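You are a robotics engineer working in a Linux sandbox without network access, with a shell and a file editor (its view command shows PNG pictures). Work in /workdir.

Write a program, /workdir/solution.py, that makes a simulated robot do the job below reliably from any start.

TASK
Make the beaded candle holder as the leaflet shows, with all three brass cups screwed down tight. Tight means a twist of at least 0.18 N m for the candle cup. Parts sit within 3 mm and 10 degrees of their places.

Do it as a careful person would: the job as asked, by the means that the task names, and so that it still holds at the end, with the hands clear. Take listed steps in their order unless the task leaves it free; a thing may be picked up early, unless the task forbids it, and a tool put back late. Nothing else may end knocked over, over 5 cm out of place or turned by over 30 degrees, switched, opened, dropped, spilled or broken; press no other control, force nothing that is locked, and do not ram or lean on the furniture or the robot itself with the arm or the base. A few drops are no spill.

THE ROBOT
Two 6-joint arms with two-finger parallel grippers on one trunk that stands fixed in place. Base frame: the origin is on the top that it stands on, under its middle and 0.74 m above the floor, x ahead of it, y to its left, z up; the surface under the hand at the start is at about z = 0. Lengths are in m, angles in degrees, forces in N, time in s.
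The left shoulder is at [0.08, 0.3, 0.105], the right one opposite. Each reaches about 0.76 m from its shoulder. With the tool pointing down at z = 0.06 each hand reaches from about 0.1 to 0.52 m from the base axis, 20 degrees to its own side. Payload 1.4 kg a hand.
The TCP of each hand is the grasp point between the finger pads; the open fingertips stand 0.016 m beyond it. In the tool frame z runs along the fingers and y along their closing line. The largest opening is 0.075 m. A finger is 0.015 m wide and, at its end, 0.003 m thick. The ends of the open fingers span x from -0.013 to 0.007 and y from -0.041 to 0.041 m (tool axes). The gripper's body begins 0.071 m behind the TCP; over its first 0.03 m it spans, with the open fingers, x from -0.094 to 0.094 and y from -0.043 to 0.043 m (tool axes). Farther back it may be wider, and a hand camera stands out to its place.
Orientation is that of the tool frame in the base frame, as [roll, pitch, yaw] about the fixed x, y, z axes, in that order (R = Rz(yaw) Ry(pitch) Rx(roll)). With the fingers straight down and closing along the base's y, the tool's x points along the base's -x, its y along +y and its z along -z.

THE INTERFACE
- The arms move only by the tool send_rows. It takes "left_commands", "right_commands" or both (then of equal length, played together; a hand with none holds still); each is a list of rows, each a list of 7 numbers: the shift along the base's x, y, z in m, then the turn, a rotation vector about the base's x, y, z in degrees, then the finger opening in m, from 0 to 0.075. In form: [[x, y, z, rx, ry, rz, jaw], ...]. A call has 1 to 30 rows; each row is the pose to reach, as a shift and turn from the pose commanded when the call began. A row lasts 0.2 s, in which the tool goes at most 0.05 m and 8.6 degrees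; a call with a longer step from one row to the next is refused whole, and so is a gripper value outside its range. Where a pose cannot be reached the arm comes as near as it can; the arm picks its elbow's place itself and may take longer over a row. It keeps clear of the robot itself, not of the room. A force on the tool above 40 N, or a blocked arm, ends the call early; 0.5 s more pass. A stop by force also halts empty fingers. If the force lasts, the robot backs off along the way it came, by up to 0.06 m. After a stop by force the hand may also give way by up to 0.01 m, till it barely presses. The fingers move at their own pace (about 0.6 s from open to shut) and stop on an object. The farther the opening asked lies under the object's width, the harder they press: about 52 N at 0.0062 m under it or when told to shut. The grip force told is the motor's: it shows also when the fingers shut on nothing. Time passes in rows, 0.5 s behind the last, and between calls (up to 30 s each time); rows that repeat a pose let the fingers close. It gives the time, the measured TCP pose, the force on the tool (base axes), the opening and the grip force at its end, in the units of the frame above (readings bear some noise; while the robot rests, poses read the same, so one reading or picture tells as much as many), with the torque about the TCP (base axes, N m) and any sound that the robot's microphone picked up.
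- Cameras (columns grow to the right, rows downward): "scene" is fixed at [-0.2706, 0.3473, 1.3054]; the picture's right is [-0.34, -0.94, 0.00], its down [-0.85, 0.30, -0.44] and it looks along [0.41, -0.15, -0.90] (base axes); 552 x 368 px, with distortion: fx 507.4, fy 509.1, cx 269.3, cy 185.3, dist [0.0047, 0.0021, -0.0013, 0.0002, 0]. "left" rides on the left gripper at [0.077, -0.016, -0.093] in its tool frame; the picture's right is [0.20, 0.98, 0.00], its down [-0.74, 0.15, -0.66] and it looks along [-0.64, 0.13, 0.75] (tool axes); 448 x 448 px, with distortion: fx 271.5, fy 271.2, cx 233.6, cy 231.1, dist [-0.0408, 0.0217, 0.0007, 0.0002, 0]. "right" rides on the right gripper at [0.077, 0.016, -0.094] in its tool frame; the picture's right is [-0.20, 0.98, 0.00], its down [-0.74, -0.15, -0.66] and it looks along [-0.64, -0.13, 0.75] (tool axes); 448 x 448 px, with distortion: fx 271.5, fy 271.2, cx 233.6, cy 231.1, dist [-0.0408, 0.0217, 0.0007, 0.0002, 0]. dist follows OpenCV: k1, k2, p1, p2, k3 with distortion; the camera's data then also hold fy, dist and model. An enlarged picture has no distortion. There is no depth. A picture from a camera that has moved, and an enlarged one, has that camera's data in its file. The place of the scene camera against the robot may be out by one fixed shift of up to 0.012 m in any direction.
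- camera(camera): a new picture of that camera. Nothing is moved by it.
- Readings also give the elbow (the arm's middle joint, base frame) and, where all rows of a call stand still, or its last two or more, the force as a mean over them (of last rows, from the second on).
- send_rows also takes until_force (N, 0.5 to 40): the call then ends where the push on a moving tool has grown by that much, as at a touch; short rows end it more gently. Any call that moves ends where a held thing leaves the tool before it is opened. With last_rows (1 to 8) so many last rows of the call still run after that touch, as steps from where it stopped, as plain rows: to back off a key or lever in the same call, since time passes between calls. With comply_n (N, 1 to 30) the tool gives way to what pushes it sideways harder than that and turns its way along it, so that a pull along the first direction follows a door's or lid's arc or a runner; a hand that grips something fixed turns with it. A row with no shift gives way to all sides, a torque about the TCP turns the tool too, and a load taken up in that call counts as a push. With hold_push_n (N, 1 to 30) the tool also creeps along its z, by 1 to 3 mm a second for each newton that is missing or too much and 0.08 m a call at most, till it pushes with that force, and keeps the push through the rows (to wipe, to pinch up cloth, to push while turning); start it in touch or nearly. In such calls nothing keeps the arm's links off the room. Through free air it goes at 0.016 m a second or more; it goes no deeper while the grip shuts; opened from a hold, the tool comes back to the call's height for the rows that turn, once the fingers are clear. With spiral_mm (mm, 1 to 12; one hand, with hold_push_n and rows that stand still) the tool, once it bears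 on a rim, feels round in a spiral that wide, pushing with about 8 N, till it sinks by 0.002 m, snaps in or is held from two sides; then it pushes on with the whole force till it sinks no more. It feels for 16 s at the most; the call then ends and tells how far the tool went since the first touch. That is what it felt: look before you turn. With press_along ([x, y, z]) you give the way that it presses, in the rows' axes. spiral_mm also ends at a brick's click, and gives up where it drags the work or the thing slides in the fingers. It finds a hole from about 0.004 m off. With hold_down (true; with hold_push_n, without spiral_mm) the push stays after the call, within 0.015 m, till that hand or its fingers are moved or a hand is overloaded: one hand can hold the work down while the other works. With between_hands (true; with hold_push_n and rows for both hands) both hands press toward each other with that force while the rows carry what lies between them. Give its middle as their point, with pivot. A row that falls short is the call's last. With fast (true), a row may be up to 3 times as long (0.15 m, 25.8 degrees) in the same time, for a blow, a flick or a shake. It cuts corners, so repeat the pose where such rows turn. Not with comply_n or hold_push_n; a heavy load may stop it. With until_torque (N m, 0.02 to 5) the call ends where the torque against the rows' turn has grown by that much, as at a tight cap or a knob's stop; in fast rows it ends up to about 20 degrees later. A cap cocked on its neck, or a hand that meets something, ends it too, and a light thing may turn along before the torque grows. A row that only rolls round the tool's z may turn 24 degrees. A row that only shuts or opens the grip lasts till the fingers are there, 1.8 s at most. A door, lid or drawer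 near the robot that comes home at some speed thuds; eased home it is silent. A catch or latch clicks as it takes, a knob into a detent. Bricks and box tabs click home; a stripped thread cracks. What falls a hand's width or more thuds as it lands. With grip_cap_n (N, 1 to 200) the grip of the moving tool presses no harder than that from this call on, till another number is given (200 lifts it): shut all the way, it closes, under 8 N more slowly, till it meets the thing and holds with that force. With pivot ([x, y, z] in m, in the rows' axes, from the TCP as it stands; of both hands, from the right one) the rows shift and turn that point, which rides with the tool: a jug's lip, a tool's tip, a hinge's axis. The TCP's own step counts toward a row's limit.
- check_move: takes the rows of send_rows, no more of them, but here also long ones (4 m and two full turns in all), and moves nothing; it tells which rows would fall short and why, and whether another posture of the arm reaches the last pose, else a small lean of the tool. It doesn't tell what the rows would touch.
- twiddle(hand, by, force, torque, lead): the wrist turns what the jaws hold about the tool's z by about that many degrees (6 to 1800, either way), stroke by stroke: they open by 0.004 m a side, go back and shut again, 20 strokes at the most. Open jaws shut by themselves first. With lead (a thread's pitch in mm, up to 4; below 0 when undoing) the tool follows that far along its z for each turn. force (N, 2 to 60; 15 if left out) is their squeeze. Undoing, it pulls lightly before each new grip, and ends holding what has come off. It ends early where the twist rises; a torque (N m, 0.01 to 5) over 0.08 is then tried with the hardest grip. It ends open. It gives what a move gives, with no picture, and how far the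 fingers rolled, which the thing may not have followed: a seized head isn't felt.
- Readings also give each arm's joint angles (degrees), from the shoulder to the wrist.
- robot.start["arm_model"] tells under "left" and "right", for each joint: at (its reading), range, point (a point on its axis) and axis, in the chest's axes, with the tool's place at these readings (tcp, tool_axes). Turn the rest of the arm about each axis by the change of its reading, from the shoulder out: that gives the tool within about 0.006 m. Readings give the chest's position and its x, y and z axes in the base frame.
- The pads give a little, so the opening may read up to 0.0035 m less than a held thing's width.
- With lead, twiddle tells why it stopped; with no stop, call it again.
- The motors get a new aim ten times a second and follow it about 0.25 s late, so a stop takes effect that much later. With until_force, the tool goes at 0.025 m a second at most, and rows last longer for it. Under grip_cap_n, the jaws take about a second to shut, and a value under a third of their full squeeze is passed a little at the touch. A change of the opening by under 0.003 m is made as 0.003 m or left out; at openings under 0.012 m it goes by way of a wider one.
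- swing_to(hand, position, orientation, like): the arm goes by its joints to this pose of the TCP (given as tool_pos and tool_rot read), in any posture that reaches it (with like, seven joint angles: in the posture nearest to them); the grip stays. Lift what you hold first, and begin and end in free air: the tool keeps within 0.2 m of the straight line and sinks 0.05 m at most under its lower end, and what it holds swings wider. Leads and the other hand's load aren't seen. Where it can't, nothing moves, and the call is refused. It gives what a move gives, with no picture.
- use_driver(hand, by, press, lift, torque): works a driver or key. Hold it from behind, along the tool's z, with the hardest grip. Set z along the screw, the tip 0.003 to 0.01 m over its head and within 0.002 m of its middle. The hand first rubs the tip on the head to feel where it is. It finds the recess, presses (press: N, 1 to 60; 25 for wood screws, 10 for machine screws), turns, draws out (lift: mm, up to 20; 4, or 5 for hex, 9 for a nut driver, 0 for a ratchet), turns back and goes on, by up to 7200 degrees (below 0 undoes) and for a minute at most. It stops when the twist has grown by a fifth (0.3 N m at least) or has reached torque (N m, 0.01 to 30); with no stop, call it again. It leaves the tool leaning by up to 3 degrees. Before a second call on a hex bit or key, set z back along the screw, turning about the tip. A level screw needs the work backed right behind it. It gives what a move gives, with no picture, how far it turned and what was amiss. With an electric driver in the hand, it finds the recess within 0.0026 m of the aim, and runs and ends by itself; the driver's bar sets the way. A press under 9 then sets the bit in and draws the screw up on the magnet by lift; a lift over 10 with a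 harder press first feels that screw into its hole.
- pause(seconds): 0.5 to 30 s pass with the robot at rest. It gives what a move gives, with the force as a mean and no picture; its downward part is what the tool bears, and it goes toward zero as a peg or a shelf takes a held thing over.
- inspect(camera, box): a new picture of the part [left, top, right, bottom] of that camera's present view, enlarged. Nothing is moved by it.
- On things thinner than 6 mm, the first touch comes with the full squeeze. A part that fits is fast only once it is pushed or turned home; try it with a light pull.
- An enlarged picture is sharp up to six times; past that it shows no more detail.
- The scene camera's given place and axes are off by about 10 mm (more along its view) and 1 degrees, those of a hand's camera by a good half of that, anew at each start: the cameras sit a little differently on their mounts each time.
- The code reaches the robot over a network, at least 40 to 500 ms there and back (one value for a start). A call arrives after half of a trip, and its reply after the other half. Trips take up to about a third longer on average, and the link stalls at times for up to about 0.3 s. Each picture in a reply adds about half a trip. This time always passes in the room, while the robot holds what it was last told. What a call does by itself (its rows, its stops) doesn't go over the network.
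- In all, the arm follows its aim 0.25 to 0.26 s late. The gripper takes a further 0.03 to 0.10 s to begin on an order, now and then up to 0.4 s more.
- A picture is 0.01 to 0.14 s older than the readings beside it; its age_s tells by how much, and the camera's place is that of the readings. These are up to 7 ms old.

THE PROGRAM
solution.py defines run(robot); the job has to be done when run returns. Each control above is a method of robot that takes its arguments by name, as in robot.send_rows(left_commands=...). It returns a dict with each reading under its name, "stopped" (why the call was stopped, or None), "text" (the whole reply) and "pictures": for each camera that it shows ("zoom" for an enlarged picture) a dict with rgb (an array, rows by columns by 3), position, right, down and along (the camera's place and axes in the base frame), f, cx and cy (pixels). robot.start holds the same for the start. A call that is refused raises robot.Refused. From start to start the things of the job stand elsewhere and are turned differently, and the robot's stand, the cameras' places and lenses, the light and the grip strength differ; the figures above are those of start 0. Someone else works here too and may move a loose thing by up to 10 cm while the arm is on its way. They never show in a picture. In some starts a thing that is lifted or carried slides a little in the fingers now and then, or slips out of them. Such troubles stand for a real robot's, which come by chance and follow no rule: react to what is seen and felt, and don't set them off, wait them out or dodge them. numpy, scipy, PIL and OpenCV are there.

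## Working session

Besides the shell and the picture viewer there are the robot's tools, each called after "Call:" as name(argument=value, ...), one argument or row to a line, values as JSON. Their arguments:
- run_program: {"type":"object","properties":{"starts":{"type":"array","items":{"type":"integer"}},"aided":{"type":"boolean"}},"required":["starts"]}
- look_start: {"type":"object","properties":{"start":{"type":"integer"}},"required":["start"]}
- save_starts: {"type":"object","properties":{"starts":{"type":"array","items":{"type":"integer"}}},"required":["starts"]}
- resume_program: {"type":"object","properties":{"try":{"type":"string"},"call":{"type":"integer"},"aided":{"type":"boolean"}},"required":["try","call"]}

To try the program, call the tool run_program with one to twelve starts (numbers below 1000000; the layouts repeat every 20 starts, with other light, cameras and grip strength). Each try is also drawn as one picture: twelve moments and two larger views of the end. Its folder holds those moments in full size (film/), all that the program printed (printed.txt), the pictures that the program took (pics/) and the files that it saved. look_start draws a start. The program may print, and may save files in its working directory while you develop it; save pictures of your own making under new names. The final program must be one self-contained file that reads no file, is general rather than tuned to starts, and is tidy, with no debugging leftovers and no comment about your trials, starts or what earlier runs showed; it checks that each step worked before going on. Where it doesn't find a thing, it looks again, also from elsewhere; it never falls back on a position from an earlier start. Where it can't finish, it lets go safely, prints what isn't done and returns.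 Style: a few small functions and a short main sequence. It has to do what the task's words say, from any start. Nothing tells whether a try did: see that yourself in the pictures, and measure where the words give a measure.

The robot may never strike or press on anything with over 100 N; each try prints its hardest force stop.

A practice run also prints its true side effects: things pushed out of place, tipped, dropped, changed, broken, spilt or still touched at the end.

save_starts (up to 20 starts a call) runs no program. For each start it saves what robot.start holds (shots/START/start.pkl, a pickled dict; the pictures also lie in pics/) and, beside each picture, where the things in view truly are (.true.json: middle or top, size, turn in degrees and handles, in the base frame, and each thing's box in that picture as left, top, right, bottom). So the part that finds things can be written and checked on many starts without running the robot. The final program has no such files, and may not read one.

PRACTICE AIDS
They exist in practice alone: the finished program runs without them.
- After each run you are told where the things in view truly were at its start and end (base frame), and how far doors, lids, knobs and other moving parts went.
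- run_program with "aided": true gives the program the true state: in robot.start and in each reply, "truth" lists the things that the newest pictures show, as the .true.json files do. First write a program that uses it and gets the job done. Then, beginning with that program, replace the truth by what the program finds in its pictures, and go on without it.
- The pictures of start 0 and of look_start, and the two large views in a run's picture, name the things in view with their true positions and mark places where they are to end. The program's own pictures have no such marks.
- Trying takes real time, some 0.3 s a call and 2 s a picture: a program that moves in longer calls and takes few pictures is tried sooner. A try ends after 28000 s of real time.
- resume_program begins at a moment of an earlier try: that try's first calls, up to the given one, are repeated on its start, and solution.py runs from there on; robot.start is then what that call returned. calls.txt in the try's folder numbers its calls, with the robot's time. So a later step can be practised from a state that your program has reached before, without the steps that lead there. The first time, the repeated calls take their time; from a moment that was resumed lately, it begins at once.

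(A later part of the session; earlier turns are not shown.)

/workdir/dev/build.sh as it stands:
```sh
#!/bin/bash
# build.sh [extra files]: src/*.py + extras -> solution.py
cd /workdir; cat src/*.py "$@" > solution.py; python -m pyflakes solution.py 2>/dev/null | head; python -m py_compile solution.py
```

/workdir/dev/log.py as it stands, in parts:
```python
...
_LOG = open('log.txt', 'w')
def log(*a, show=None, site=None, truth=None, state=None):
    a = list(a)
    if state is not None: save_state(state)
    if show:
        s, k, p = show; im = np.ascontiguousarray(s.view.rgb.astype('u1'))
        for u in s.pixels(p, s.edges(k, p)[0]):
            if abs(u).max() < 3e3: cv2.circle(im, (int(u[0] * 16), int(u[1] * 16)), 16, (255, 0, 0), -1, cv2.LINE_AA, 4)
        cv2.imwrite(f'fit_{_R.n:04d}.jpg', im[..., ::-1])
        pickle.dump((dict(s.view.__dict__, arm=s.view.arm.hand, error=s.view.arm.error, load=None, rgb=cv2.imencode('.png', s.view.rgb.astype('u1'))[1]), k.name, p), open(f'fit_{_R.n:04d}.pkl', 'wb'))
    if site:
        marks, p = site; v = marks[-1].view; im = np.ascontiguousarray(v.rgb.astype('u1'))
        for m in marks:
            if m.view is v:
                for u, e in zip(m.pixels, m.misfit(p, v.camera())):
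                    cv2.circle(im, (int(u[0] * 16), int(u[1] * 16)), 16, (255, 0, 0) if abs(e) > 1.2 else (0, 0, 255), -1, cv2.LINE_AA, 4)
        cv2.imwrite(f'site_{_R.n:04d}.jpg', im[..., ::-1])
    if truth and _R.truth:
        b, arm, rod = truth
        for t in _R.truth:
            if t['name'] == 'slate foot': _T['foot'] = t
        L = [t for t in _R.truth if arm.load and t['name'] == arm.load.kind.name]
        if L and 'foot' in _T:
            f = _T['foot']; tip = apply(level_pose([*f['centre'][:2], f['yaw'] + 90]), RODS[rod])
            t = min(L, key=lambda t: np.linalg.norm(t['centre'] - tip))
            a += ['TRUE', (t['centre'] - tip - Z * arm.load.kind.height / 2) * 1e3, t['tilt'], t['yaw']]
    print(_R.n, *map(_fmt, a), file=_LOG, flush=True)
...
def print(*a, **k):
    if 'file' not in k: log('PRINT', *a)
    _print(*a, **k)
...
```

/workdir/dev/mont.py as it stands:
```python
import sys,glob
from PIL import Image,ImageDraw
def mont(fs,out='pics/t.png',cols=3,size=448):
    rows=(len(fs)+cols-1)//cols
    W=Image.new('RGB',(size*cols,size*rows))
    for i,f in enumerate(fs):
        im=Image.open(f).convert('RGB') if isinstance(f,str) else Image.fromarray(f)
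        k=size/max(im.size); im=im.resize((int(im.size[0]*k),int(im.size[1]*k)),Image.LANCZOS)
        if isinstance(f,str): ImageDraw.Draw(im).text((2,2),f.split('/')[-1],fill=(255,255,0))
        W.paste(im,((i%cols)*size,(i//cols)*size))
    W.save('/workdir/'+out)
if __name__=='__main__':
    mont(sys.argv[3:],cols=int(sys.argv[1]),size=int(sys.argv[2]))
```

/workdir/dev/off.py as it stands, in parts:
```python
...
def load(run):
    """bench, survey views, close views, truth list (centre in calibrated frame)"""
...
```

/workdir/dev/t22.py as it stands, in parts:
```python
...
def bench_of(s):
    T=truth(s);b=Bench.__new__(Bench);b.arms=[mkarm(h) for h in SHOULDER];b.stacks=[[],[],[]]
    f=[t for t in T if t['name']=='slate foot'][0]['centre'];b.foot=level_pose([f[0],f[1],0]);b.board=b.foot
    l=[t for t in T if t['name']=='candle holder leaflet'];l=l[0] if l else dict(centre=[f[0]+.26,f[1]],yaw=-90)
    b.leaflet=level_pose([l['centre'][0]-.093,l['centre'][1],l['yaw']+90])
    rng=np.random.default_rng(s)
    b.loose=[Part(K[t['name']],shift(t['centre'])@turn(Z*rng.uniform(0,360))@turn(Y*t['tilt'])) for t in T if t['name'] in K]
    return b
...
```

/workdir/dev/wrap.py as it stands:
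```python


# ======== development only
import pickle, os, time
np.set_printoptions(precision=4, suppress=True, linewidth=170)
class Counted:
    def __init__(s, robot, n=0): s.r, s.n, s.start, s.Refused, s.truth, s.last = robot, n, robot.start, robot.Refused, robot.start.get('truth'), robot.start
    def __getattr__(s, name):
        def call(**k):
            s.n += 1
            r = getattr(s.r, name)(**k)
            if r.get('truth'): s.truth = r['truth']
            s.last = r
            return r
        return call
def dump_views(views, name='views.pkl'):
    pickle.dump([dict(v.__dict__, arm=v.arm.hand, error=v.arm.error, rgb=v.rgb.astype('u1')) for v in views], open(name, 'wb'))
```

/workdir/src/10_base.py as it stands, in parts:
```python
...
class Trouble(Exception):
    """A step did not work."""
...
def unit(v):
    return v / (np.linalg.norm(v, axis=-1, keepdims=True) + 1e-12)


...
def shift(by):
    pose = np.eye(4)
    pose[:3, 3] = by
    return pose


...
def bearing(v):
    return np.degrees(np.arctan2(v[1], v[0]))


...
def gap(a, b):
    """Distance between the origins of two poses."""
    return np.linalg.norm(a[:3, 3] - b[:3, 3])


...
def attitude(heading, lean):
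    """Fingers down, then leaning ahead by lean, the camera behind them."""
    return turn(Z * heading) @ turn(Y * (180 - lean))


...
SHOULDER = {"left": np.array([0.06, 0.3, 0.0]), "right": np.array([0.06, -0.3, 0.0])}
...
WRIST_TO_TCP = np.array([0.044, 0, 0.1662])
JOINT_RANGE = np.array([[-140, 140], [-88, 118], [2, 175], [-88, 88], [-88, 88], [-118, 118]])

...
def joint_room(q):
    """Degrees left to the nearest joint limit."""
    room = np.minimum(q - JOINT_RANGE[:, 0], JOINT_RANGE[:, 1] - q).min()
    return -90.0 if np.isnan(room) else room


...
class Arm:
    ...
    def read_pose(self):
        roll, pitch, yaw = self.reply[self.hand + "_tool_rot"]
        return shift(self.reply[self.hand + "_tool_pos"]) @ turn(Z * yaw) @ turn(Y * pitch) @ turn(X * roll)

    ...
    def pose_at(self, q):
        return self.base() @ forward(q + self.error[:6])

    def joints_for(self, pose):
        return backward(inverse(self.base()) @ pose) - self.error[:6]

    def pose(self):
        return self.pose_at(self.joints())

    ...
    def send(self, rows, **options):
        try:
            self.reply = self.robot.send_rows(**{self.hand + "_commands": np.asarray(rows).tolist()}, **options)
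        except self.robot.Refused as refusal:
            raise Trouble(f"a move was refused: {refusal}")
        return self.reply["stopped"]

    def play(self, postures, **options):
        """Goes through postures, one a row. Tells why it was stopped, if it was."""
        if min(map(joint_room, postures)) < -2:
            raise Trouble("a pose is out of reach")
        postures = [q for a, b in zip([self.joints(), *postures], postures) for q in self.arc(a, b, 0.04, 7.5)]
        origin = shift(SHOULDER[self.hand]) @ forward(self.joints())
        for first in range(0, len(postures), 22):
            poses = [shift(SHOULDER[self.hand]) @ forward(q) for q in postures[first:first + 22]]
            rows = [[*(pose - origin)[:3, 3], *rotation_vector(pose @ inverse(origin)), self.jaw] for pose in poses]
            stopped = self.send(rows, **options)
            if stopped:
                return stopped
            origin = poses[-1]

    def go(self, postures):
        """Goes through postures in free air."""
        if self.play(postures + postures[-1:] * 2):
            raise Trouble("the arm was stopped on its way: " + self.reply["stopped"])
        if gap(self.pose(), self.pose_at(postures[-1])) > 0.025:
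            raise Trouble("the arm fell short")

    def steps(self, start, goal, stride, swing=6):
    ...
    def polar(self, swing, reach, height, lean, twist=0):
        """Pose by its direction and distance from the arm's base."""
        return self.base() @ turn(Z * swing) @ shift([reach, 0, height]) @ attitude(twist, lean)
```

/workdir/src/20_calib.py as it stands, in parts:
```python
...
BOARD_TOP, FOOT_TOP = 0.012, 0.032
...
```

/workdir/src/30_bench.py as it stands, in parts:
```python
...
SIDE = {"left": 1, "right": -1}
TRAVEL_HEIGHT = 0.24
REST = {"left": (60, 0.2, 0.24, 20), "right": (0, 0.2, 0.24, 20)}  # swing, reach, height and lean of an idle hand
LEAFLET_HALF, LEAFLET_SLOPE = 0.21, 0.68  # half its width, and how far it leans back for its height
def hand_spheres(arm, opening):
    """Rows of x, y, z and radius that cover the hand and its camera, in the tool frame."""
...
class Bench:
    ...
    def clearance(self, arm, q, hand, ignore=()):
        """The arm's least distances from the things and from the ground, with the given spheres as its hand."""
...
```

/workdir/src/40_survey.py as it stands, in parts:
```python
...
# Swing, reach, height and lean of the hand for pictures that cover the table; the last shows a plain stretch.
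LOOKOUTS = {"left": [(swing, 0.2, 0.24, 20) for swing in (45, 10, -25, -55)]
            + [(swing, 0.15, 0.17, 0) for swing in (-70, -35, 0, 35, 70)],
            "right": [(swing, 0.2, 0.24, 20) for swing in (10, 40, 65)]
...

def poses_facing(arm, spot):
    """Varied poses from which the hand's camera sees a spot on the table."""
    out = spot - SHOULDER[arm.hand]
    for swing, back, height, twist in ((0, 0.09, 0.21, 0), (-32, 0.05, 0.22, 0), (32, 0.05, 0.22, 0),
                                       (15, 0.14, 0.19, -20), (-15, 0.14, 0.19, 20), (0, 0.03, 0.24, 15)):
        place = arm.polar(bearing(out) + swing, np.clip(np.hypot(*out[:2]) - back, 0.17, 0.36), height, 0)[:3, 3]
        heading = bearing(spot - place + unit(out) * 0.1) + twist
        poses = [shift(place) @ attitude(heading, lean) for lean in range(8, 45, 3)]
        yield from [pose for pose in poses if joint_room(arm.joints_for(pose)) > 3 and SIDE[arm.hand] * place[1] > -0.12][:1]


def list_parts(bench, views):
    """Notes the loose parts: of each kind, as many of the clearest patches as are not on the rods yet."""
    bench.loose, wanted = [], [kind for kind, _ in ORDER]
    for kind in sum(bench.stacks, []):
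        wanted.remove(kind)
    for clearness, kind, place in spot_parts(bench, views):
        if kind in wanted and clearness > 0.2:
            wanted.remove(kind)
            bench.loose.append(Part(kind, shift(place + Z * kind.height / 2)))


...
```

```bash
cd /workdir && cat runs/021_start6/calls.txt | tr '\n' ';'; echo; head -24 runs/010_start6/calls.txt | tr '\n' ';'; python - <<'E'
import sys;sys.path.insert(0,'dev')
import pickle,numpy as np
np.set_printoptions(precision=1,suppress=True)
for v in pickle.load(open('runs/018_start0/views.pkl','rb')): print(v['arm'],v['q'])
E
```

```text
1 2.1 s send_rows;2 4.4 s send_rows;3 6.6 s send_rows;4 8.3 s send_rows;5 11.1 s send_rows;6 11.3 s camera;7 13.8 s send_rows;8 14.1 s camera;9 16.6 s send_rows;10 16.8 s camera;11 19.3 s send_rows;12 19.5 s camera;13 21.4 s send_rows;14 21.6 s camera;15 24.1 s send_rows;16 24.3 s camera;17 26.8 s send_rows;18 27.0 s camera;19 28.1 s send_rows;
1 2.1 s send_rows;2 4.4 s send_rows;3 6.6 s send_rows;4 8.3 s send_rows;5 11.1 s send_rows;6 11.3 s camera;7 13.8 s send_rows;8 14.0 s camera;9 16.5 s send_rows;10 16.7 s camera;11 19.2 s send_rows;12 19.4 s camera;13 21.7 s send_rows;14 21.9 s camera;15 23.0 s send_rows;16 23.3 s camera;17 26.5 s send_rows;18 26.8 s camera;19 29.4 s send_rows;20 29.6 s camera;21 31.5 s send_rows;22 31.7 s camera;23 33.8 s send_rows;24 34.0 s inspect;left [ 45.2 -18.   92.   86.1  -0.    0.6]
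left [ 10.9 -17.3  91.8  85.8  -0.4   0.5]
left [-24.9 -17.6  91.8  85.6  -0.2   0.1]
left [-55.1 -18.   92.4  85.4   0.4  -0.3]
left [-70.1 -16.4 108.3  87.6   0.   -0.1]
left [-50.3 -15.7 108.2  87.6  -0.2  -0.2]
left [ -0.1 -16.  108.5  87.7   0.2  -0.1]
left [ 23.4 -16.1 108.2  87.7   0.1  -0. ]
left [ 69.3 -15.7 108.   87.8  -0.   -0.2]
left [-22.2 -21.7 101.3  83.8  -0.3   0.2]
left [ -4.4 -25.3 107.9  83.8 -15.2  48.6]
left [-40.9 -25.6 108.6  83.7  14.9 -48.8]
left [-23.9 -10.1  86.6  84.2   5.8 -14.9]
right [  9.9 -18.   92.   86.    0.2  -0.3]
right [ 40.1 -18.   91.9  86.2   0.2   0. ]
right [ 65.3 -17.3  91.9  85.9  -0.5   0.3]
right [ 69.7 -16.1 107.5  87.5  -0.2   0.1]
right [ 40.  -16.1 109.1  87.6   0.3  -0.3]
right [ 32.7 -16.  109.   87.6   0.1  -0.2]
right [62.8 16.8 64.3 82.   0.4  0.1]
right [ 22.9  13.7  69.5  82.7  32.1 -65.1]
right [ 92.6  13.2  69.3  83.1 -23.3  46.6]
right [ 79.8  17.9  67.1  84.4 -14.2  51.7]
right [ 48.   18.9  67.3  83.8  12.3 -50.3]
right [ 61.6  13.8  62.9  81.    6.8 -15.7]
```

```bash
cd /workdir && python - <<'E'
def sub(p,a,b,n=1):
    s=open(p).read();assert s.count(a)>=1,(p,a);open(p,'w').write(s.replace(a,b) if n==0 else s.replace(a,b,n))
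p='src/10_base.py'
sub(p,'''            stopped = self.send(rows, **options)
            if stopped:
                return stopped
            origin = poses[-1]
''','''            stopped, origin = self.send(rows, **options), poses[-1]
            if "short" in self.reply["text"]: log("SHORT", [l for l in self.reply["text"].split("\\n") if "short" in l])
            if stopped:
                return stopped
            if gap(self.read_pose(), origin) > 0.025:
                raise Trouble("the arm fell short")
''')
sub(p,'''        if gap(self.pose(), self.pose_at(postures[-1])) > 0.025:
            raise Trouble("the arm fell short")
''','')
sub(p,"[2, 175], [-88, 88]","[2, 175], [-88, 87]")
sub('src/40_survey.py',"(swing, 0.15, 0.17, 0)","(swing, 0.15, 0.165, 3)",0)
sub('src/40_survey.py',"(swing, 0.2, 0.24, 20)","(swing, 0.2, 0.24, 21)",0)
sub('src/30_bench.py',"0.2, 0.24, 20)","0.2, 0.24, 21)",0)
E
sed -i 's/            if "short" in self.reply\["text"\]: log("SHORT", \(.*\))$/            log(short=self.reply["text"])/' src/10_base.py
python - <<'E'
s=open('/workdir/dev/log.py').read()
s=s.replace("state=None):\n    a = list(a)\n","state=None, short=None):\n    a = list(a)\n    if short is not None:\n        a = [l[:200] for l in short.split('\\n') if 'short' in l or 'reach' in l or 'sound' in l or 'heard' in l]\n        if not a: return\n")
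open('/workdir/dev/log.py','w').write(s)
E
dev/build.sh dev/wrap.py dev/log.py
```

```text
(no output)
```

Call:
run_program(
  starts=[6],
  aided=true,
)

```text
start 6: the program crashed; ended at 93 s after 60 calls; force stops 0; side effects: none; picture: runs/022_start6/film.png
truly, at the start (base frame, m): large bead middle [0.231, -0.008, 0.029], turned 60.0 degrees; small bead middle [0.154, 0.565, 0.011], turned -131.0 degrees; large bead middle [0.333, 0.44, 0.029], turned 177.0 degrees; disc bead middle [0.316, -0.122, 0.008], turned -58.0 degrees; round bead middle [0.139, 0.138, 0.013], turned -8.0 degrees; large bead middle [0.504, -0.167, 0.017], turned -5.0 degrees; round bead middle [0.194, 0.101, 0.025], turned 68.0 degrees; disc bead middle [0.335, 0.577, 0.008], turned -179.0 degrees; faceted bead middle [0.15, 0.419, 0.012], turned -134.0 degrees; small bead middle [0.234, 0.17, 0.023], turned -112.0 degrees; candle cup middle [0.394, 0.35, 0.03], turned -146.0 degrees; candle cup middle [0.306, 0.026, 0.03], turned -152.0 degrees; candle cup middle [0.396, 0.064, 0.03], turned 24.0 degrees; slate foot middle [0.305, 0.235, 0.086], turned -90.0 degrees; candle board middle [0.305, 0.235, 0.006], turned -90.0 degrees; polish bottle middle [0.195, -0.41, 0.041], turned -90.0 degrees
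truly, at the end (base frame, m): large bead middle [0.231, -0.008, 0.029], turned 60.0 degrees; large bead middle [0.333, 0.44, 0.029], turned 177.0 degrees; disc bead middle [0.316, -0.122, 0.008], turned -58.0 degrees; round bead middle [0.139, 0.138, 0.013], turned -8.0 degrees; large bead middle [0.504, -0.167, 0.017], turned -5.0 degrees; round bead middle [0.194, 0.101, 0.025], turned 68.0 degrees; disc bead middle [0.335, 0.577, 0.008], turned -179.0 degrees; faceted bead middle [0.15, 0.419, 0.012], turned -134.0 degrees; small bead middle [0.234, 0.17, 0.023], turned -112.0 degrees; candle cup middle [0.394, 0.35, 0.03], turned -146.0 degrees; candle cup middle [0.306, 0.026, 0.03], turned -152.0 degrees; candle cup middle [0.396, 0.064, 0.03], turned 24.0 degrees; slate foot middle [0.305, 0.235, 0.086], turned -90.0 degrees; candle board middle [0.305, 0.235, 0.006], turned -90.0 degrees
Traceback (most recent call last):
  File "solution.py", line 1581, in run
    _run(_R)
    ~~~~^^^^
  File "solution.py", line 1490, in run
    survey(bench)
    ~~~~~~^^^^^^^
  File "solution.py", line 1016, in survey
    views += look_from(arm, poses_facing(arm, np.array([*foot[:2], FOOT_TOP])))
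             ~~~~~~~~~^^^^^^^^^^^^^^^^^^^^^^^^^^^^^^^^^^^^^^^^^^^^^^^^^^^^^^^^^
  File "solution.py", line 971, in look_from
    sweep(arm, pose)
    ~~~~~^^^^^^^^^^^
  File "solution.py", line 965, in sweep
    arm.go(arm.arc(arm.joints(), arm.joints_for(pose)))
    ~~~~~~^^^^^^^^^^^^^^^^^^^^^^^^^^^^^^^^^^^^^^^^^^^^^
  File "solution.py", line 285, in go
    if self.play(postures + postures[-1:] * 2):
       ~~~~~~~~~^^^^^^^^^^^^^^^^^^^^^^^^^^^^^^
  File "solution.py", line 281, in play
    raise Trouble("the arm fell short")
<run_path>.Trouble: the arm fell short
```

```bash
cd /workdir && cat runs/022_start6/log.txt; cat > dev/t25.py <<'E'
from t22 import *
for s in (6,9,1):
  b=bench_of(s);b.loose=[]
  for a in b.arms:
    for p in poses_facing(a,b.foot[:3,3]+Z*FOOT_TOP):
        q=a.joints_for(p);print(s,a.hand,p[:3,3].round(2),q.round(),np.round(b.clearance(a,q,hand_spheres(a,.075)),3))
E
python dev/t25.py
```

```text
60 right hand out of reach, approached as far as the arm can: row 19 (row 19: the arm would meet the robot's body; short by 0.003 m and 1.0 degrees)
6 left [0.22 0.26 0.21] [-15. -27. 105.  82.   0.  -0.] [0.046 0.181]
6 left [0.23 0.3  0.19] [  7. -27. 109.  84. -19.  53.] [0.078 0.161]
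6 left [0.21 0.22 0.19] [-37. -27. 109.  84.  19. -53.] [0.062 0.161]
6 left [0.28 0.24 0.24] [-17. -15.  91.  82.   6. -16.] [0.062 0.211]
6 right [0.21 0.03 0.21] [65. 17. 64. 81. -0. -0.] [0.087 0.181]
6 right [ 0.36 -0.1   0.22] [ 25.  13.  70.  82.  32. -63.] [0.086 0.191]
6 right [0.01 0.06 0.22] [106.  13.  70.  82. -32.  63.] [-0.065  0.191]
6 right [0.12 0.05 0.19] [ 81.  18.  67.  84. -13.  50.] [-0.054  0.161]
6 right [ 0.29 -0.02  0.19] [ 50.  18.  67.  84.  13. -50.] [0.099 0.161]
6 right [0.21 0.03 0.24] [ 64.  14.  61.  82.   6. -15.] [0.08  0.211]
9 left [0.29 0.1  0.21] [-42.   7.  76.  82.  -0.   0.] [0.087 0.181]
9 left [0.29 0.18 0.19] [-27.  -4.  92.  82. -11.  49.] [0.078 0.161]
9 left [0.2  0.09 0.19] [-57.  -4.  92.  82.  11. -49.] [0.049 0.161]
9 left [0.33 0.06 0.24] [-43.  14.  61.  82.   6. -15.] [0.076 0.211]
9 right [ 0.3  -0.03  0.21] [49. 16. 65. 81.  0. -0.] [0.032 0.181]
9 right [ 0.2  -0.03  0.19] [ 63.   7.  81.  83. -11.  51.] [0.018 0.161]
9 right [ 0.32 -0.13  0.19] [ 34.   7.  81.  83.  11. -51.] [0.052 0.161]
9 right [ 0.3  -0.03  0.24] [ 48.  14.  61.  82.   6. -15.] [0.062 0.211]
1 left [0.28 0.18 0.21] [-29.  -5.  89.  82.  -0.   0.] [0.074 0.181]
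1 left [0.25 0.25 0.19] [-13. -18. 104.  83. -13.  47.] [0.079 0.161]
1 left [0.2  0.16 0.19] [-46. -18. 104.  83.  13. -47.] [0.094 0.161]
1 left [0.33 0.15 0.24] [-30.   5.  72.  84.   5. -15.] [0.066 0.211]
1 right [ 0.26 -0.    0.21] [56. 17. 64. 81.  0. -0.] [0.066 0.181]
1 right [ 0.39 -0.15  0.22] [ 12.  13.  72.  83.  39. -70.] [0.105 0.191]
1 right [0.07 0.06 0.22] [100.  13.  72.  83. -39.  70.] [-0.079  0.191]
1 right [0.18 0.04 0.19] [ 73.  17.  70.  82. -16.  54.] [-0.008  0.161]
1 right [ 0.33 -0.06  0.19] [ 39.  17.  70.  82.  16. -54.] [0.073 0.161]
1 right [ 0.26 -0.    0.24] [ 55.  14.  61.  82.   6. -15.] [0.069 0.211]
```

```bash
cd /workdir && python - <<'E'
p='src/40_survey.py';s=open(p).read();a=s.index('def poses_facing');b=s.index('def list_parts')
s=s[:a]+'''def poses_facing(arm, spot):
    """Varied poses from which the hand's camera sees a spot on the table."""
    out = spot - SHOULDER[arm.hand]
    for swing, back, height, twist in ((0, 0.09, 0.21, 0), (-32, 0.05, 0.22, 0), (32, 0.05, 0.22, 0),
                                       (15, 0.14, 0.19, -20), (-15, 0.14, 0.19, 20), (0, 0.03, 0.24, 15)):
        reach = np.clip(np.hypot(*out[:2]) - back, 0.17, 0.36)
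        place = arm.polar(np.clip(bearing(out) + swing, -62, 62), reach, height, 0)[:3, 3]
        heading = bearing(spot - place + unit(out) * 0.1) + twist
        for lean in range(8, 45, 3):
            q = arm.joints_for(shift(place) @ attitude(heading, lean))
            if joint_room(q) > 2 and abs(q[0]) < 68 and SIDE[arm.hand] * place[1] > -0.12:
                yield arm.pose_at(q)
                break


'''+s[b:]
open(p,'w').write(s)
E
python dev/t25.py | cut -c1-90 | grep right; dev/build.sh dev/wrap.py dev/log.py
```

```text
6 right [0.23 0.02 0.21] [62. 17. 64. 82.  2. -7.] [0.099 0.181]
6 right [ 0.36 -0.1   0.22] [ 26.  14.  68.  84.  29. -62.] [0.09  0.191]
6 right [0.23 0.02 0.22] [62. 18. 60. 85.  2. -7.] [0.091 0.191]
6 right [0.23 0.02 0.19] [62. 19. 67. 81. -3. 12.] [0.083 0.161]
6 right [ 0.29 -0.02  0.19] [ 50.  18.  67.  84.  13. -50.] [0.099 0.161]
6 right [0.23 0.02 0.24] [ 60.  15.  61.  83.   9. -22.] [0.099 0.211]
9 right [ 0.3  -0.03  0.21] [49. 16. 65. 81. -0. -0.] [0.032 0.181]
9 right [0.23 0.02 0.22] [ 64.  17.  62.  85. -12.  36.] [0.045 0.191]
9 right [ 0.2  -0.03  0.19] [60.  9. 79. 85. -8. 47.] [0.032 0.161]
9 right [ 0.32 -0.13  0.19] [ 34.   7.  81.  83.  11. -51.] [0.052 0.161]
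9 right [ 0.3  -0.03  0.24] [ 48.  14.  61.  82.   6. -15.] [0.062 0.211]
1 right [ 0.26 -0.    0.21] [56. 17. 64. 81.  0. -0.] [0.066 0.181]
1 right [ 0.39 -0.15  0.22] [ 13.  14.  70.  84.  36. -69.] [0.109 0.191]
1 right [0.23 0.02 0.22] [63. 15. 65. 81. -5. 14.] [0.078 0.191]
1 right [0.23 0.02 0.19] [62. 19. 66. 83. -8. 33.] [0.053 0.161]
1 right [ 0.33 -0.06  0.19] [ 40.  18.  67.  84.  14. -53.] [0.071 0.161]
1 right [ 0.26 -0.    0.24] [ 55.  14.  61.  82.   6. -15.] [0.069 0.211]
```

Call:
run_program(
  starts=[6],
  aided=true,
)

```text
start 6: the program crashed; ended at 496 s after 345 calls; force stops 0; side effects: candle bead is still touched; picture: runs/023_start6/film.png
truly, at the start (base frame, m): large bead middle [0.231, -0.008, 0.029], turned 60.0 degrees; small bead middle [0.154, 0.565, 0.011], turned -131.0 degrees; large bead middle [0.333, 0.44, 0.029], turned 177.0 degrees; disc bead middle [0.316, -0.122, 0.008], turned -58.0 degrees; round bead middle [0.139, 0.138, 0.013], turned -8.0 degrees; large bead middle [0.504, -0.167, 0.017], turned -5.0 degrees; round bead middle [0.194, 0.101, 0.025], turned 68.0 degrees; disc bead middle [0.335, 0.577, 0.008], turned -179.0 degrees; faceted bead middle [0.15, 0.419, 0.012], turned -134.0 degrees; small bead middle [0.234, 0.17, 0.023], turned -112.0 degrees; candle cup middle [0.394, 0.35, 0.03], turned -146.0 degrees; candle cup middle [0.306, 0.026, 0.03], turned -152.0 degrees; candle cup middle [0.396, 0.064, 0.03], turned 24.0 degrees; slate foot middle [0.305, 0.235, 0.086], turned -90.0 degrees; candle board middle [0.305, 0.235, 0.006], turned -90.0 degrees; polish bottle middle [0.195, -0.41, 0.041], turned -90.0 degrees
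truly, at the end (base frame, m): large bead middle [0.304, 0.236, 0.049], turned 108.0 degrees; small bead middle [0.154, 0.565, 0.011], turned -131.0 degrees; large bead middle [0.306, 0.324, 0.049], turned 153.0 degrees; round bead middle [0.139, 0.138, 0.013], turned -8.0 degrees; large bead middle [0.304, 0.143, 0.184], turned 60.0 degrees; round bead middle [0.194, 0.101, 0.025], turned 68.0 degrees; disc bead middle [0.335, 0.577, 0.008], turned -179.0 degrees; faceted bead middle [0.15, 0.419, 0.012], turned -134.0 degrees; small bead middle [0.234, 0.17, 0.023], turned -112.0 degrees; candle cup middle [0.394, 0.35, 0.03], turned -146.0 degrees; candle cup middle [0.306, 0.026, 0.03], turned -152.0 degrees; candle cup middle [0.396, 0.064, 0.03], turned 24.0 degrees; slate foot middle [0.305, 0.235, 0.086], turned -90.0 degrees; candle board middle [0.305, 0.235, 0.006], turned -90.0 degrees; candle holder leaflet middle [0.581, 0.278, 0.133], turned -90.0 degrees
Trying again: the large bead does not go onto the rod
Trying again: a pose is out of reach
Traceback (most recent call last):
  File "solution.py", line 1473, in add_part
    site, headings = put_on(bench, arm, rod)
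                     ~~~~~~^^^^^^^^^^^^^^^^^
  File "solution.py", line 1373, in put_on
    site = align(bench, arm, rod, heading, views, aside)
  File "solution.py", line 1352, in align
    arm.glide(shift(Z * 0.004) @ goal, 0.008)
    ~~~~~~~~~^^^^^^^^^^^^^^^^^^^^^^^^^^^^^^^^
  File "solution.py", line 309, in glide
    return self.play(postures + postures[-1:], **options)
           ~~~~~~~~~^^^^^^^^^^^^^^^^^^^^^^^^^^^^^^^^^^^^^
  File "solution.py", line 270, in play
    raise Trouble("a pose is out of reach")
<run_path>.Trouble: a pose is out of reach

During handling of the above exception, another exception occurred:

Traceback (most recent call last):
  File "solution.py", line 1585, in run
    _run(_R)
    ~~~~^^^^
  File "solution.py", line 1496, in run
    add_part(bench, kind, rod)
    ~~~~~~~~^^^^^^^^^^^^^^^^^^
  File "solution.py", line 1487, in add_part
    clear_hands(bench)
    ~~~~~~~~~~~^^^^^^^
  File "solution.py", line 1463, in clear_hands
    arm.glide(shift(Z * 0.02) @ arm.pose(), 0.01)
    ~~~~~~~~~^^^^^^^^^^^^^^^^^^^^^^^^^^^^^^^^^^^^
  File "solution.py", line 309, in glide
    return self.play(postures + postures[-1:], **options)
           ~~~~~~~~~^^^^^^^^^^^^^^^^^^^^^^^^^^^^^^^^^^^^^
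  File "solution.py", line 270, in play
    raise Trouble("a pose is out of reach")
<run_path>.Trouble: a pose is out of reach
```

```bash
cd /workdir && cut -c1-170 runs/023_start6/log.txt | head -120
```

```text
68 calibrated 25 5 3747 0.34
68 STEP large bead 0
71   find large bead [-4.6 -2.4 2.7] 0.54 0.95
71 pick large bead left [323.4 443.6 28.6] 2.59 25.49 1.73
80   load [-1.5 -0.4 7.2] [-1.5 -0.4 0.2] 1.04 0.96 0.0357
83   load [-1.6 -0.3 6.9] [-0.2 0.1 -0.3] 0.65 0.97 0.0357
83   site [1.0 -0.3 1.0] [-0.0 -0.2 -0.1] [53, 40] 0.26
87   site [1.2 -0.1 0.7] [-0.1 -0.4 -0.1] [52, 43, 40, 41] 0.31
88   load [-1.2 -0.3 6.9] [0.4 -0.0 -0.0] 0.0815 0.95 0.0357
92   aligned [-0.6 0.4 -0.8] TRUE [0.0 0.0 2.5] 0 153.00
93   lower [-0.5 0.5 2.3] [0.5 0.0 0.7] 
94   lower [0.0 0.6 0.5] [-0.2 0.1 0.3] 
95   load [-1.4 -0.3 7.0] [-0.2 0.0 0.2] 0.0444 0.97 0.0357
95   bottom [0.3 0.7 -7.5] TRUE [0.0 0.0 -8.5] 1 153.00
96   lower [1.0 -0.3 -0.6] [-1.4 0.2 1.3] 
101   site [1.3 -0.2 0.6] [-0.1 -0.2 -0.2] [51, 33] 0.21
102   find large bead [-0.4 0.0 1.7] 0.52 0.87
102 DONE large bead 0 1.71
102 STEP large bead 1
106   find large bead [-1.5 -0.5 3.4] 0.11 0.97
106 pick large bead left [222.5 -6.5 28.5] 3.38 30.07 1.31
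114   load [-1.2 0.1 6.8] [-1.2 0.1 -0.2] 0.22 0.96 0.0367
117   load [-1.0 0.0 6.8] [0.3 -0.1 0.0] 0.24 0.92 0.0367
117   site [0.7 -0.4 1.4] [-0.1 -0.1 -0.1] [87, 62] 0.18
120   site [0.7 -0.5 1.5] [-0.1 -0.2 -0.1] [89, 41, 62, 65] 0.20
121   load [-1.0 -0.3 6.7] [-0.0 -0.3 -0.1] 0.23 0.96 0.0367
125   aligned [-0.4 -0.3 -0.7] TRUE [0.0 0.0 2.5] 0 108.00
126   lower [-0.3 -0.4 2.1] [1.3 0.9 1.0] 
127   lower [-0.2 -0.5 -0.4] [0.7 -1.3 0.9] 
128   load [-0.8 -0.1 6.6] [0.1 0.2 -0.1] 0.0630 0.92 0.0367
128   bottom [-0.3 -0.3 -8.4] TRUE [0.0 0.0 -8.5] 0 108.00
129   lower [0.6 0.6 0.0] [0.7 0.5 2.0] 
134   site [0.5 -0.8 1.3] [-0.1 -0.2 -0.2] [82, 55] 0.17
135   find large bead [-0.8 1.0 0.8] 0.41 0.88
135 DONE large bead 1 0.76
135 STEP large bead 2
140   find large bead [-3.9 0.0 5.6] 0.47 1.00
140 pick large bead right [500.1 -166.0 16.6] 5.49 30.04 17.23
147   load [-1.5 2.6 6.8] [-1.5 2.6 -0.2] 0.24 0.91 0.0360
150   load [-1.0 1.3 7.0] [0.5 -1.3 0.2] 0.19 0.95 0.0360
150   site [0.2 0.6 1.4] [0.2 0.2 0.0] [66, 64] 0.14
154   site [-0.1 0.6 1.4] [0.3 0.1 -0.0] [66, 59, 64, 62] 0.29
155   load [-1.7 1.3 6.8] [-0.6 -0.0 -0.2] 1.43 0.95 0.0357
159   aligned [0.3 -0.2 -2.4] TRUE [0.0 -1.0 0.5] 0 61.00
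160   lower [0.5 -0.5 6.9] [0.1 -1.8 -1.8] stopped in row 3 (right hand): the force on the tool changed
161   lower [0.7 -0.6 6.1] [-1.0 -1.8 -2.3] stopped in row 2 (right hand): the force on the tool changed
162   load [-1.5 1.4 7.0] [0.1 0.2 0.2] 0.11 0.92 0.0357
162   bottom [0.5 -0.6 -2.2] TRUE [0.0 -1.0 -3.5] 0 61.00
164   load [-1.7 0.8 6.7] [-0.2 -0.6 -0.3] 0.27 0.92 0.0357
164   site [0.2 0.6 1.4] [0.2 0.2 0.0] [66, 64] 0.14
168   site [0.4 0.3 1.4] [0.4 0.0 -0.1] [66, 63, 64, 63] 0.40
169   load [-0.9 0.6 7.7] [0.8 -0.2 1.0] 0.38 0.93 0.0357
173   aligned [0.7 0.3 1.8] TRUE [1.0 2.0 5.5] 1 61.00
174   lower [0.6 0.0 13.9] [-0.7 -2.9 -1.9] stopped in row 2 (right hand): the force on the tool changed
175   load [-1.8 1.3 7.0] [-1.0 0.7 -0.7] 0.59 0.91 0.0357
175   bottom [1.4 2.7 7.1] TRUE [1.0 2.0 5.5] 1 61.00
177   load [-1.6 1.2 6.7] [0.2 -0.1 -0.3] 0.61 0.88 0.0357
177   site [0.2 0.6 1.4] [0.2 0.2 0.0] [66, 64] 0.14
181   site [0.4 0.1 1.6] [0.2 0.2 -0.1] [67, 62, 64, 63] 0.57
182   load [-1.3 0.8 7.2] [0.2 -0.4 0.5] 0.11 0.94 0.0357
184   aligned [0.3 0.0 -0.2] TRUE [-1.0 -2.0 2.5] 0 61.00
185   lower [0.0 -0.7 11.7] [-0.1 -2.4 -2.3] stopped in row 2 (right hand): the force on the tool changed
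186   load [-1.3 1.5 7.1] [0.1 0.7 -0.1] 0.16 0.89 0.0357
186   bottom [-1.6 -2.3 3.8] TRUE [-1.0 -3.0 2.5] 0 61.00
188   load [-1.3 1.4 7.1] [-0.0 -0.1 -0.0] 0.18 0.91 0.0357
188   site [0.2 0.6 1.4] [0.2 0.2 0.0] [66, 64] 0.14
192   site [0.8 0.7 0.6] [0.4 -0.1 -0.1] [67, 62, 64, 64] 0.53
193   load [-1.5 1.2 6.8] [-0.2 -0.2 -0.2] 0.30 0.90 0.0357
197   aligned [-0.7 -0.8 3.5] TRUE [1.0 2.0 5.5] 1 61.00
198   lower [-0.5 -0.8 16.4] [-1.1 -3.7 -2.0] stopped in row 3 (right hand): the force on the tool changed
199   load [-1.7 1.3 6.6] [-0.2 0.1 -0.2] 0.54 0.92 0.0357
199   bottom [1.5 3.1 8.7] TRUE [1.0 2.0 6.5] 1 61.00
201   load [-1.7 1.3 6.7] [0.0 -0.0 0.1] 0.27 0.92 0.0357
201   site [0.2 0.6 1.4] [0.2 0.2 0.0] [66, 64] 0.14
205   site [0.3 0.5 1.3] [0.3 0.1 -0.1] [66, 60, 64, 62] 0.22
206   load [-1.4 1.6 6.9] [0.3 0.2 0.2] 0.27 0.92 0.0357
210   aligned [0.3 0.4 -1.8] TRUE [-1.0 -4.0 0.5] 0 61.00
211   lower [0.3 -0.0 11.1] [-1.0 -2.8 -2.3] stopped in row 2 (right hand): the force on the tool changed
212   load [-1.8 1.3 6.6] [-0.4 -0.3 -0.3] 0.0740 0.90 0.0357
212   bottom [-1.3 -3.6 3.5] TRUE [-1.0 -4.0 2.5] 0 61.00
214   load [-1.6 1.1 6.9] [0.2 -0.2 0.3] 0.38 0.91 0.0357
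214   site [0.2 0.6 1.4] [0.2 0.2 0.0] [66, 64] 0.14
217   site [0.1 0.5 1.5] [0.2 0.1 -0.1] [66, 63, 64, 63] 0.18
218   load [-1.0 1.4 7.3] [0.6 0.3 0.4] 0.43 0.94 0.0357
221   aligned [-0.3 -0.0 0.2] TRUE [-2.0 1.0 3.5] 0 61.00
222   lower [-0.7 -0.2 11.5] [0.2 1.3 0.9] stopped in row 2 (right hand): the force on the tool changed
223   load [-1.4 1.5 6.9] [-0.4 0.1 -0.4] 0.21 0.90 0.0357
223   bottom [-2.5 1.1 4.1] TRUE [-2.0 0.0 2.5] 1 61.00
225   load [-1.5 1.1 6.9] [-0.1 -0.4 0.1] 4.92 0.91 0.0357
225   site [0.2 0.6 1.4] [0.2 0.2 0.0] [66, 64] 0.14
229   site [0.0 0.7 1.0] [0.2 0.1 -0.0] [66, 60, 64, 63] 0.35
230   load [-2.2 2.1 5.4] [-0.7 1.0 -1.5] 2.41 0.92 0.0357
233   aligned [0.1 0.3 0.0] TRUE [2.0 -1.0 0.5] 4 62.00
234   lower [0.2 -0.5 11.2] [-4.2 -8.0 -6.7] stopped in row 2 (right hand): the force on the tool changed
235   load [-2.0 1.5 6.4] [0.2 -0.6 0.9] 3.58 0.91 0.0357
235   bottom [3.6 -1.6 2.4] TRUE [1.0 -2.0 0.5] 4 62.00
237   load [-1.9 1.5 7.1] [0.1 0.0 0.7] 0.14 0.95 0.0357
237 PRINT Trying again: the large bead does not go onto the rod
243   lower [0.3 -1.1 7.8] [-0.5 -0.5 -0.5] stopped in row 2 (right hand): the force on the tool changed
243 stand [380.2 138.9 35.5] 0.73
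295   find large bead [-3.8 1.6 3.0] 0.23 0.98
295 pick large bead right [380.2 137.6 28.5] 2.98 29.78 33.44
303   load [0.3 1.3 6.7] [0.3 1.3 -0.3] 5.65 0.95 0.0360
306   load [0.3 1.6 7.0] [0.0 0.3 0.4] 5.18 0.94 0.0360
306   site [0.6 1.0 2.7] [0.1 0.1 -0.1] [60, 62] 0.14
310   site [-0.1 -0.5 2.6] [0.2 0.0 -0.2] [58, 59, 62, 63] 0.29
311   load [0.5 1.4 6.9] [0.2 -0.2 -0.2] 0.46 0.95 0.0360
315   aligned [0.9 0.6 -3.8] TRUE [0.0 0.0 0.5] 1 60.00
316   lower [0.7 -0.0 8.4] [1.5 3.2 3.4] stopped in row 2 (right hand): the force on the tool changed
317   load [0.3 1.7 6.9] [-0.2 0.3 0.0] 0.55 0.94 0.0357
317   bottom [0.5 0.4 0.5] TRUE [0.0 -1.0 0.5] 1 60.00
319   load [0.0 2.0 7.4] [-0.2 0.3 0.5] 0.24 0.94 0.0357
319   site [0.6 1.0 2.7] [0.1 0.1 -0.1] [60, 62] 0.14
323   site [0.2 -0.1 2.3] [0.2 -0.0 -0.2] [58, 62, 63, 64] 0.27
324   load [0.3 1.3 7.0] [0.3 -0.7 -0.4] 0.38 0.95 0.0357
328   aligned [0.2 0.5 2.7] TRUE [1.0 1.0 6.5] 1 60.00
329   lower [0.4 0.2 14.4] [-2.7 -5.5 -4.0] stopped in row 3 (right hand): the force on the tool changed
330   load [0.2 1.9 6.8] [-0.1 0.6 -0.2] 5.42 0.90 0.0357
330   bottom [0.1 3.9 6.7] TRUE [0.0 1.0 6.5] 1 60.00
332   load [0.3 1.3 6.9] [0.1 -0.6 0.1] 5.13 0.92 0.0357
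```

```bash
cd /workdir && cat > dev/e9.py <<'E'
def run(robot):
    def pos(r): return np.array(r['right_tool_pos'])*1e3
    def step(d,n=2,**k):
        return robot.send_rows(right_commands=[[*(np.array(d)/1e3),0,0,0,0]]*n,**k)
    step([-15,-15,8],4)
    r=step([0,0,-6],4);p0=pos(r);c=np.zeros(3)
    for name,d,m in (('z-',[0,0,-1],4),('z+',[0,0,1],12),('z-',[0,0,-1],12),('r+',[.6,.8,0],6),('r-',[-.6,-.8,0],8),('t+',[-.8,.6,0],6),('t-',[.8,-.6,0],8)):
        o=[]
        for i in range(m):
            r=step(d);c+=d;e=pos(r)-p0-c;r2=robot.pause(seconds=1);e2=pos(r2)-p0-c
            o.append('%.1f,%.1f,%.1f'%(e@[.6,.8,0],e@[-.8,.6,0],e[2])+('' if abs(e2-e).max()<.25 else '>%.1f,%.1f,%.1f'%(e2@[.6,.8,0],e2@[-.8,.6,0],e2[2])))
        print(name,*o)
    print(r['text'])
E
dev/build.sh dev/e9.py
```

```text
(no output)
```

Call:
resume_program(
  try="023_start6",
  call=150,
)

```text
start 6: the program ran to its end; ended at 416 s after 114 calls; force stops 0; side effects: candle bead is still touched; picture: runs/024_start6/film.png
truly, at the start (base frame, m): large bead middle [0.231, -0.008, 0.029], turned 60.0 degrees; small bead middle [0.154, 0.565, 0.011], turned -131.0 degrees; large bead middle [0.333, 0.44, 0.029], turned 177.0 degrees; disc bead middle [0.316, -0.122, 0.008], turned -58.0 degrees; round bead middle [0.139, 0.138, 0.013], turned -8.0 degrees; large bead middle [0.504, -0.167, 0.017], turned -5.0 degrees; round bead middle [0.194, 0.101, 0.025], turned 68.0 degrees; disc bead middle [0.335, 0.577, 0.008], turned -179.0 degrees; faceted bead middle [0.15, 0.419, 0.012], turned -134.0 degrees; small bead middle [0.234, 0.17, 0.023], turned -112.0 degrees; candle cup middle [0.394, 0.35, 0.03], turned -146.0 degrees; candle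 cup middle [0.306, 0.026, 0.03], turned -152.0 degrees; candle cup middle [0.396, 0.064, 0.03], turned 24.0 degrees; slate foot middle [0.305, 0.235, 0.086], turned -90.0 degrees; candle board middle [0.305, 0.235, 0.006], turned -90.0 degrees; polish bottle middle [0.195, -0.41, 0.041], turned -90.0 degrees
truly, at the end (base frame, m): large bead middle [0.304, 0.236, 0.049], turned 108.0 degrees; small bead middle [0.154, 0.565, 0.011], turned -131.0 degrees; large bead middle [0.306, 0.324, 0.049], turned 153.0 degrees; round bead middle [0.139, 0.138, 0.013], turned -8.0 degrees; large bead middle [0.278, 0.098, 0.198], turned 59.0 degrees; round bead middle [0.194, 0.101, 0.025], turned 68.0 degrees; disc bead middle [0.335, 0.577, 0.008], turned -179.0 degrees; faceted bead middle [0.15, 0.419, 0.012], turned -134.0 degrees; small bead middle [0.234, 0.17, 0.023], turned -112.0 degrees; candle cup middle [0.394, 0.35, 0.03], turned -146.0 degrees; candle cup middle [0.306, 0.026, 0.03], turned -152.0 degrees; candle cup middle [0.396, 0.064, 0.03], turned 24.0 degrees; slate foot middle [0.305, 0.235, 0.086], turned -90.0 degrees; candle board middle [0.305, 0.235, 0.006], turned -90.0 degrees; candle holder leaflet middle [0.581, 0.278, 0.133], turned -90.0 degrees
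z- 0.1,0.2,-0.5 0.6,0.4,-0.5 0.6,0.6,0.6 1.0,0.6,-0.4
z+ 1.2,0.9,-0.7 1.5,0.9,1.3 1.0,2.2,3.0 0.8,2.0,3.1 0.7,1.8,2.2 1.1,1.8,3.8 1.0,1.7,2.5 0.1,2.1,1.6 0.1,1.8,0.7 0.5,1.7,2.4>0.6,2.1,2.7 0.2,1.7,2.7 0.9,2.2,2.7
z- 1.0,2.2,3.5 0.9,2.2,2.6 0.8,1.9,0.5 1.1,2.2,0.8 1.4,2.6,1.0 1.0,2.0,-0.4 0.9,2.1,0.5 1.2,2.1,1.6 1.0,2.2,1.6 0.6,1.5,1.7 0.8,2.1,1.2>0.9,1.6,0.8 1.2,1.7,1.5
r+ 0.3,1.3,1.4 -0.7,1.2,1.4 1.0,1.3,4.7 0.6,2.1,4.3 0.6,3.1,3.8>0.9,2.5,3.9 0.4,2.3,3.8
r- 1.5,2.5,3.6 1.9,2.4,2.3 1.5,2.5,0.7 1.5,2.1,0.8 1.4,1.9,0.2>1.4,2.6,-0.1 1.8,1.8,0.2>1.7,2.2,-0.2 2.1,2.7,0.1>1.8,2.4,0.3 1.9,2.0,0.6
t+ 1.8,1.7,0.8 1.6,2.1,0.7 1.6,1.2,0.7 1.5,1.5,1.0 1.0,2.1,0.9 1.1,1.4,0.7
t- 0.7,2.4,0.9>0.6,2.1,1.0 0.9,2.3,0.9 1.1,2.3,1.0 1.2,2.5,0.9 1.2,2.5,1.0 1.2,3.4,1.2 1.6,2.4,1.1 1.7,2.7,1.4
time_s: 413.7
left_tool_pos: [0.165, 0.4751, 0.2412]
left_tool_rot: [-177.0, 22.0, -112.0]
left_wrist_force: [0.4, 0.3, -0.9]
left_moment: [0.06, 0.01, 0.04]
left_opening: 0.0597
left_grasp_force: 0.0
left_joint angles: [-60.7, -18.8, 0.0, 92.8, 83.9, 89.8, 6.8]
left_elbow: [0.028, 0.243, 0.3551]
right_tool_pos: [0.2691, 0.1086, 0.2118]
right_tool_rot: [177.7, 34.2, -119.5]
right_wrist_force: [-0.5, 0.8, -0.8]
right_moment: [0.04, -0.01, -0.04]
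right_opening: 0.0357
right_grasp_force: 17.3
right_joint angles: [62.3, 23.0, 0.0, 60.6, 62.1, 88.7, 1.5]
right_elbow: [0.117, -0.1909, 0.348]
right joints allow a turn about the tool's z of: [120.0, -120.0]
chest position: [-0.0001, -0.0001, 0.1049]
chest axes: [[1.0, 0.0, 0.0], [0.0, 1.0, 0.0], [0.0, 0.0, 1.0]]
```

```bash
cd /workdir && tail -5 runs/023_start6/log.txt | cut -c1-150; python dev/mont.py 4 400 runs/023_start6/fit_0{080,095,102,303,306,311,330,332}.jpg runs/023_start6/site_0{087,120,154,310}.jpg
```

```text
343   load [0.3 1.5 6.9] [-0.1 0.1 -0.3] 0.0973 0.91 0.0357
343   bottom [-0.5 -0.6 -1.2] TRUE [-1.0 -1.0 -1.5] 1 60.00
345   load [0.4 1.6 6.7] [0.1 0.1 -0.2] 0.50 0.94 0.0357
345   site [0.6 1.0 2.7] [0.1 0.1 -0.1] [60, 62] 0.14
345 PRINT Trying again: a pose is out of reach
```

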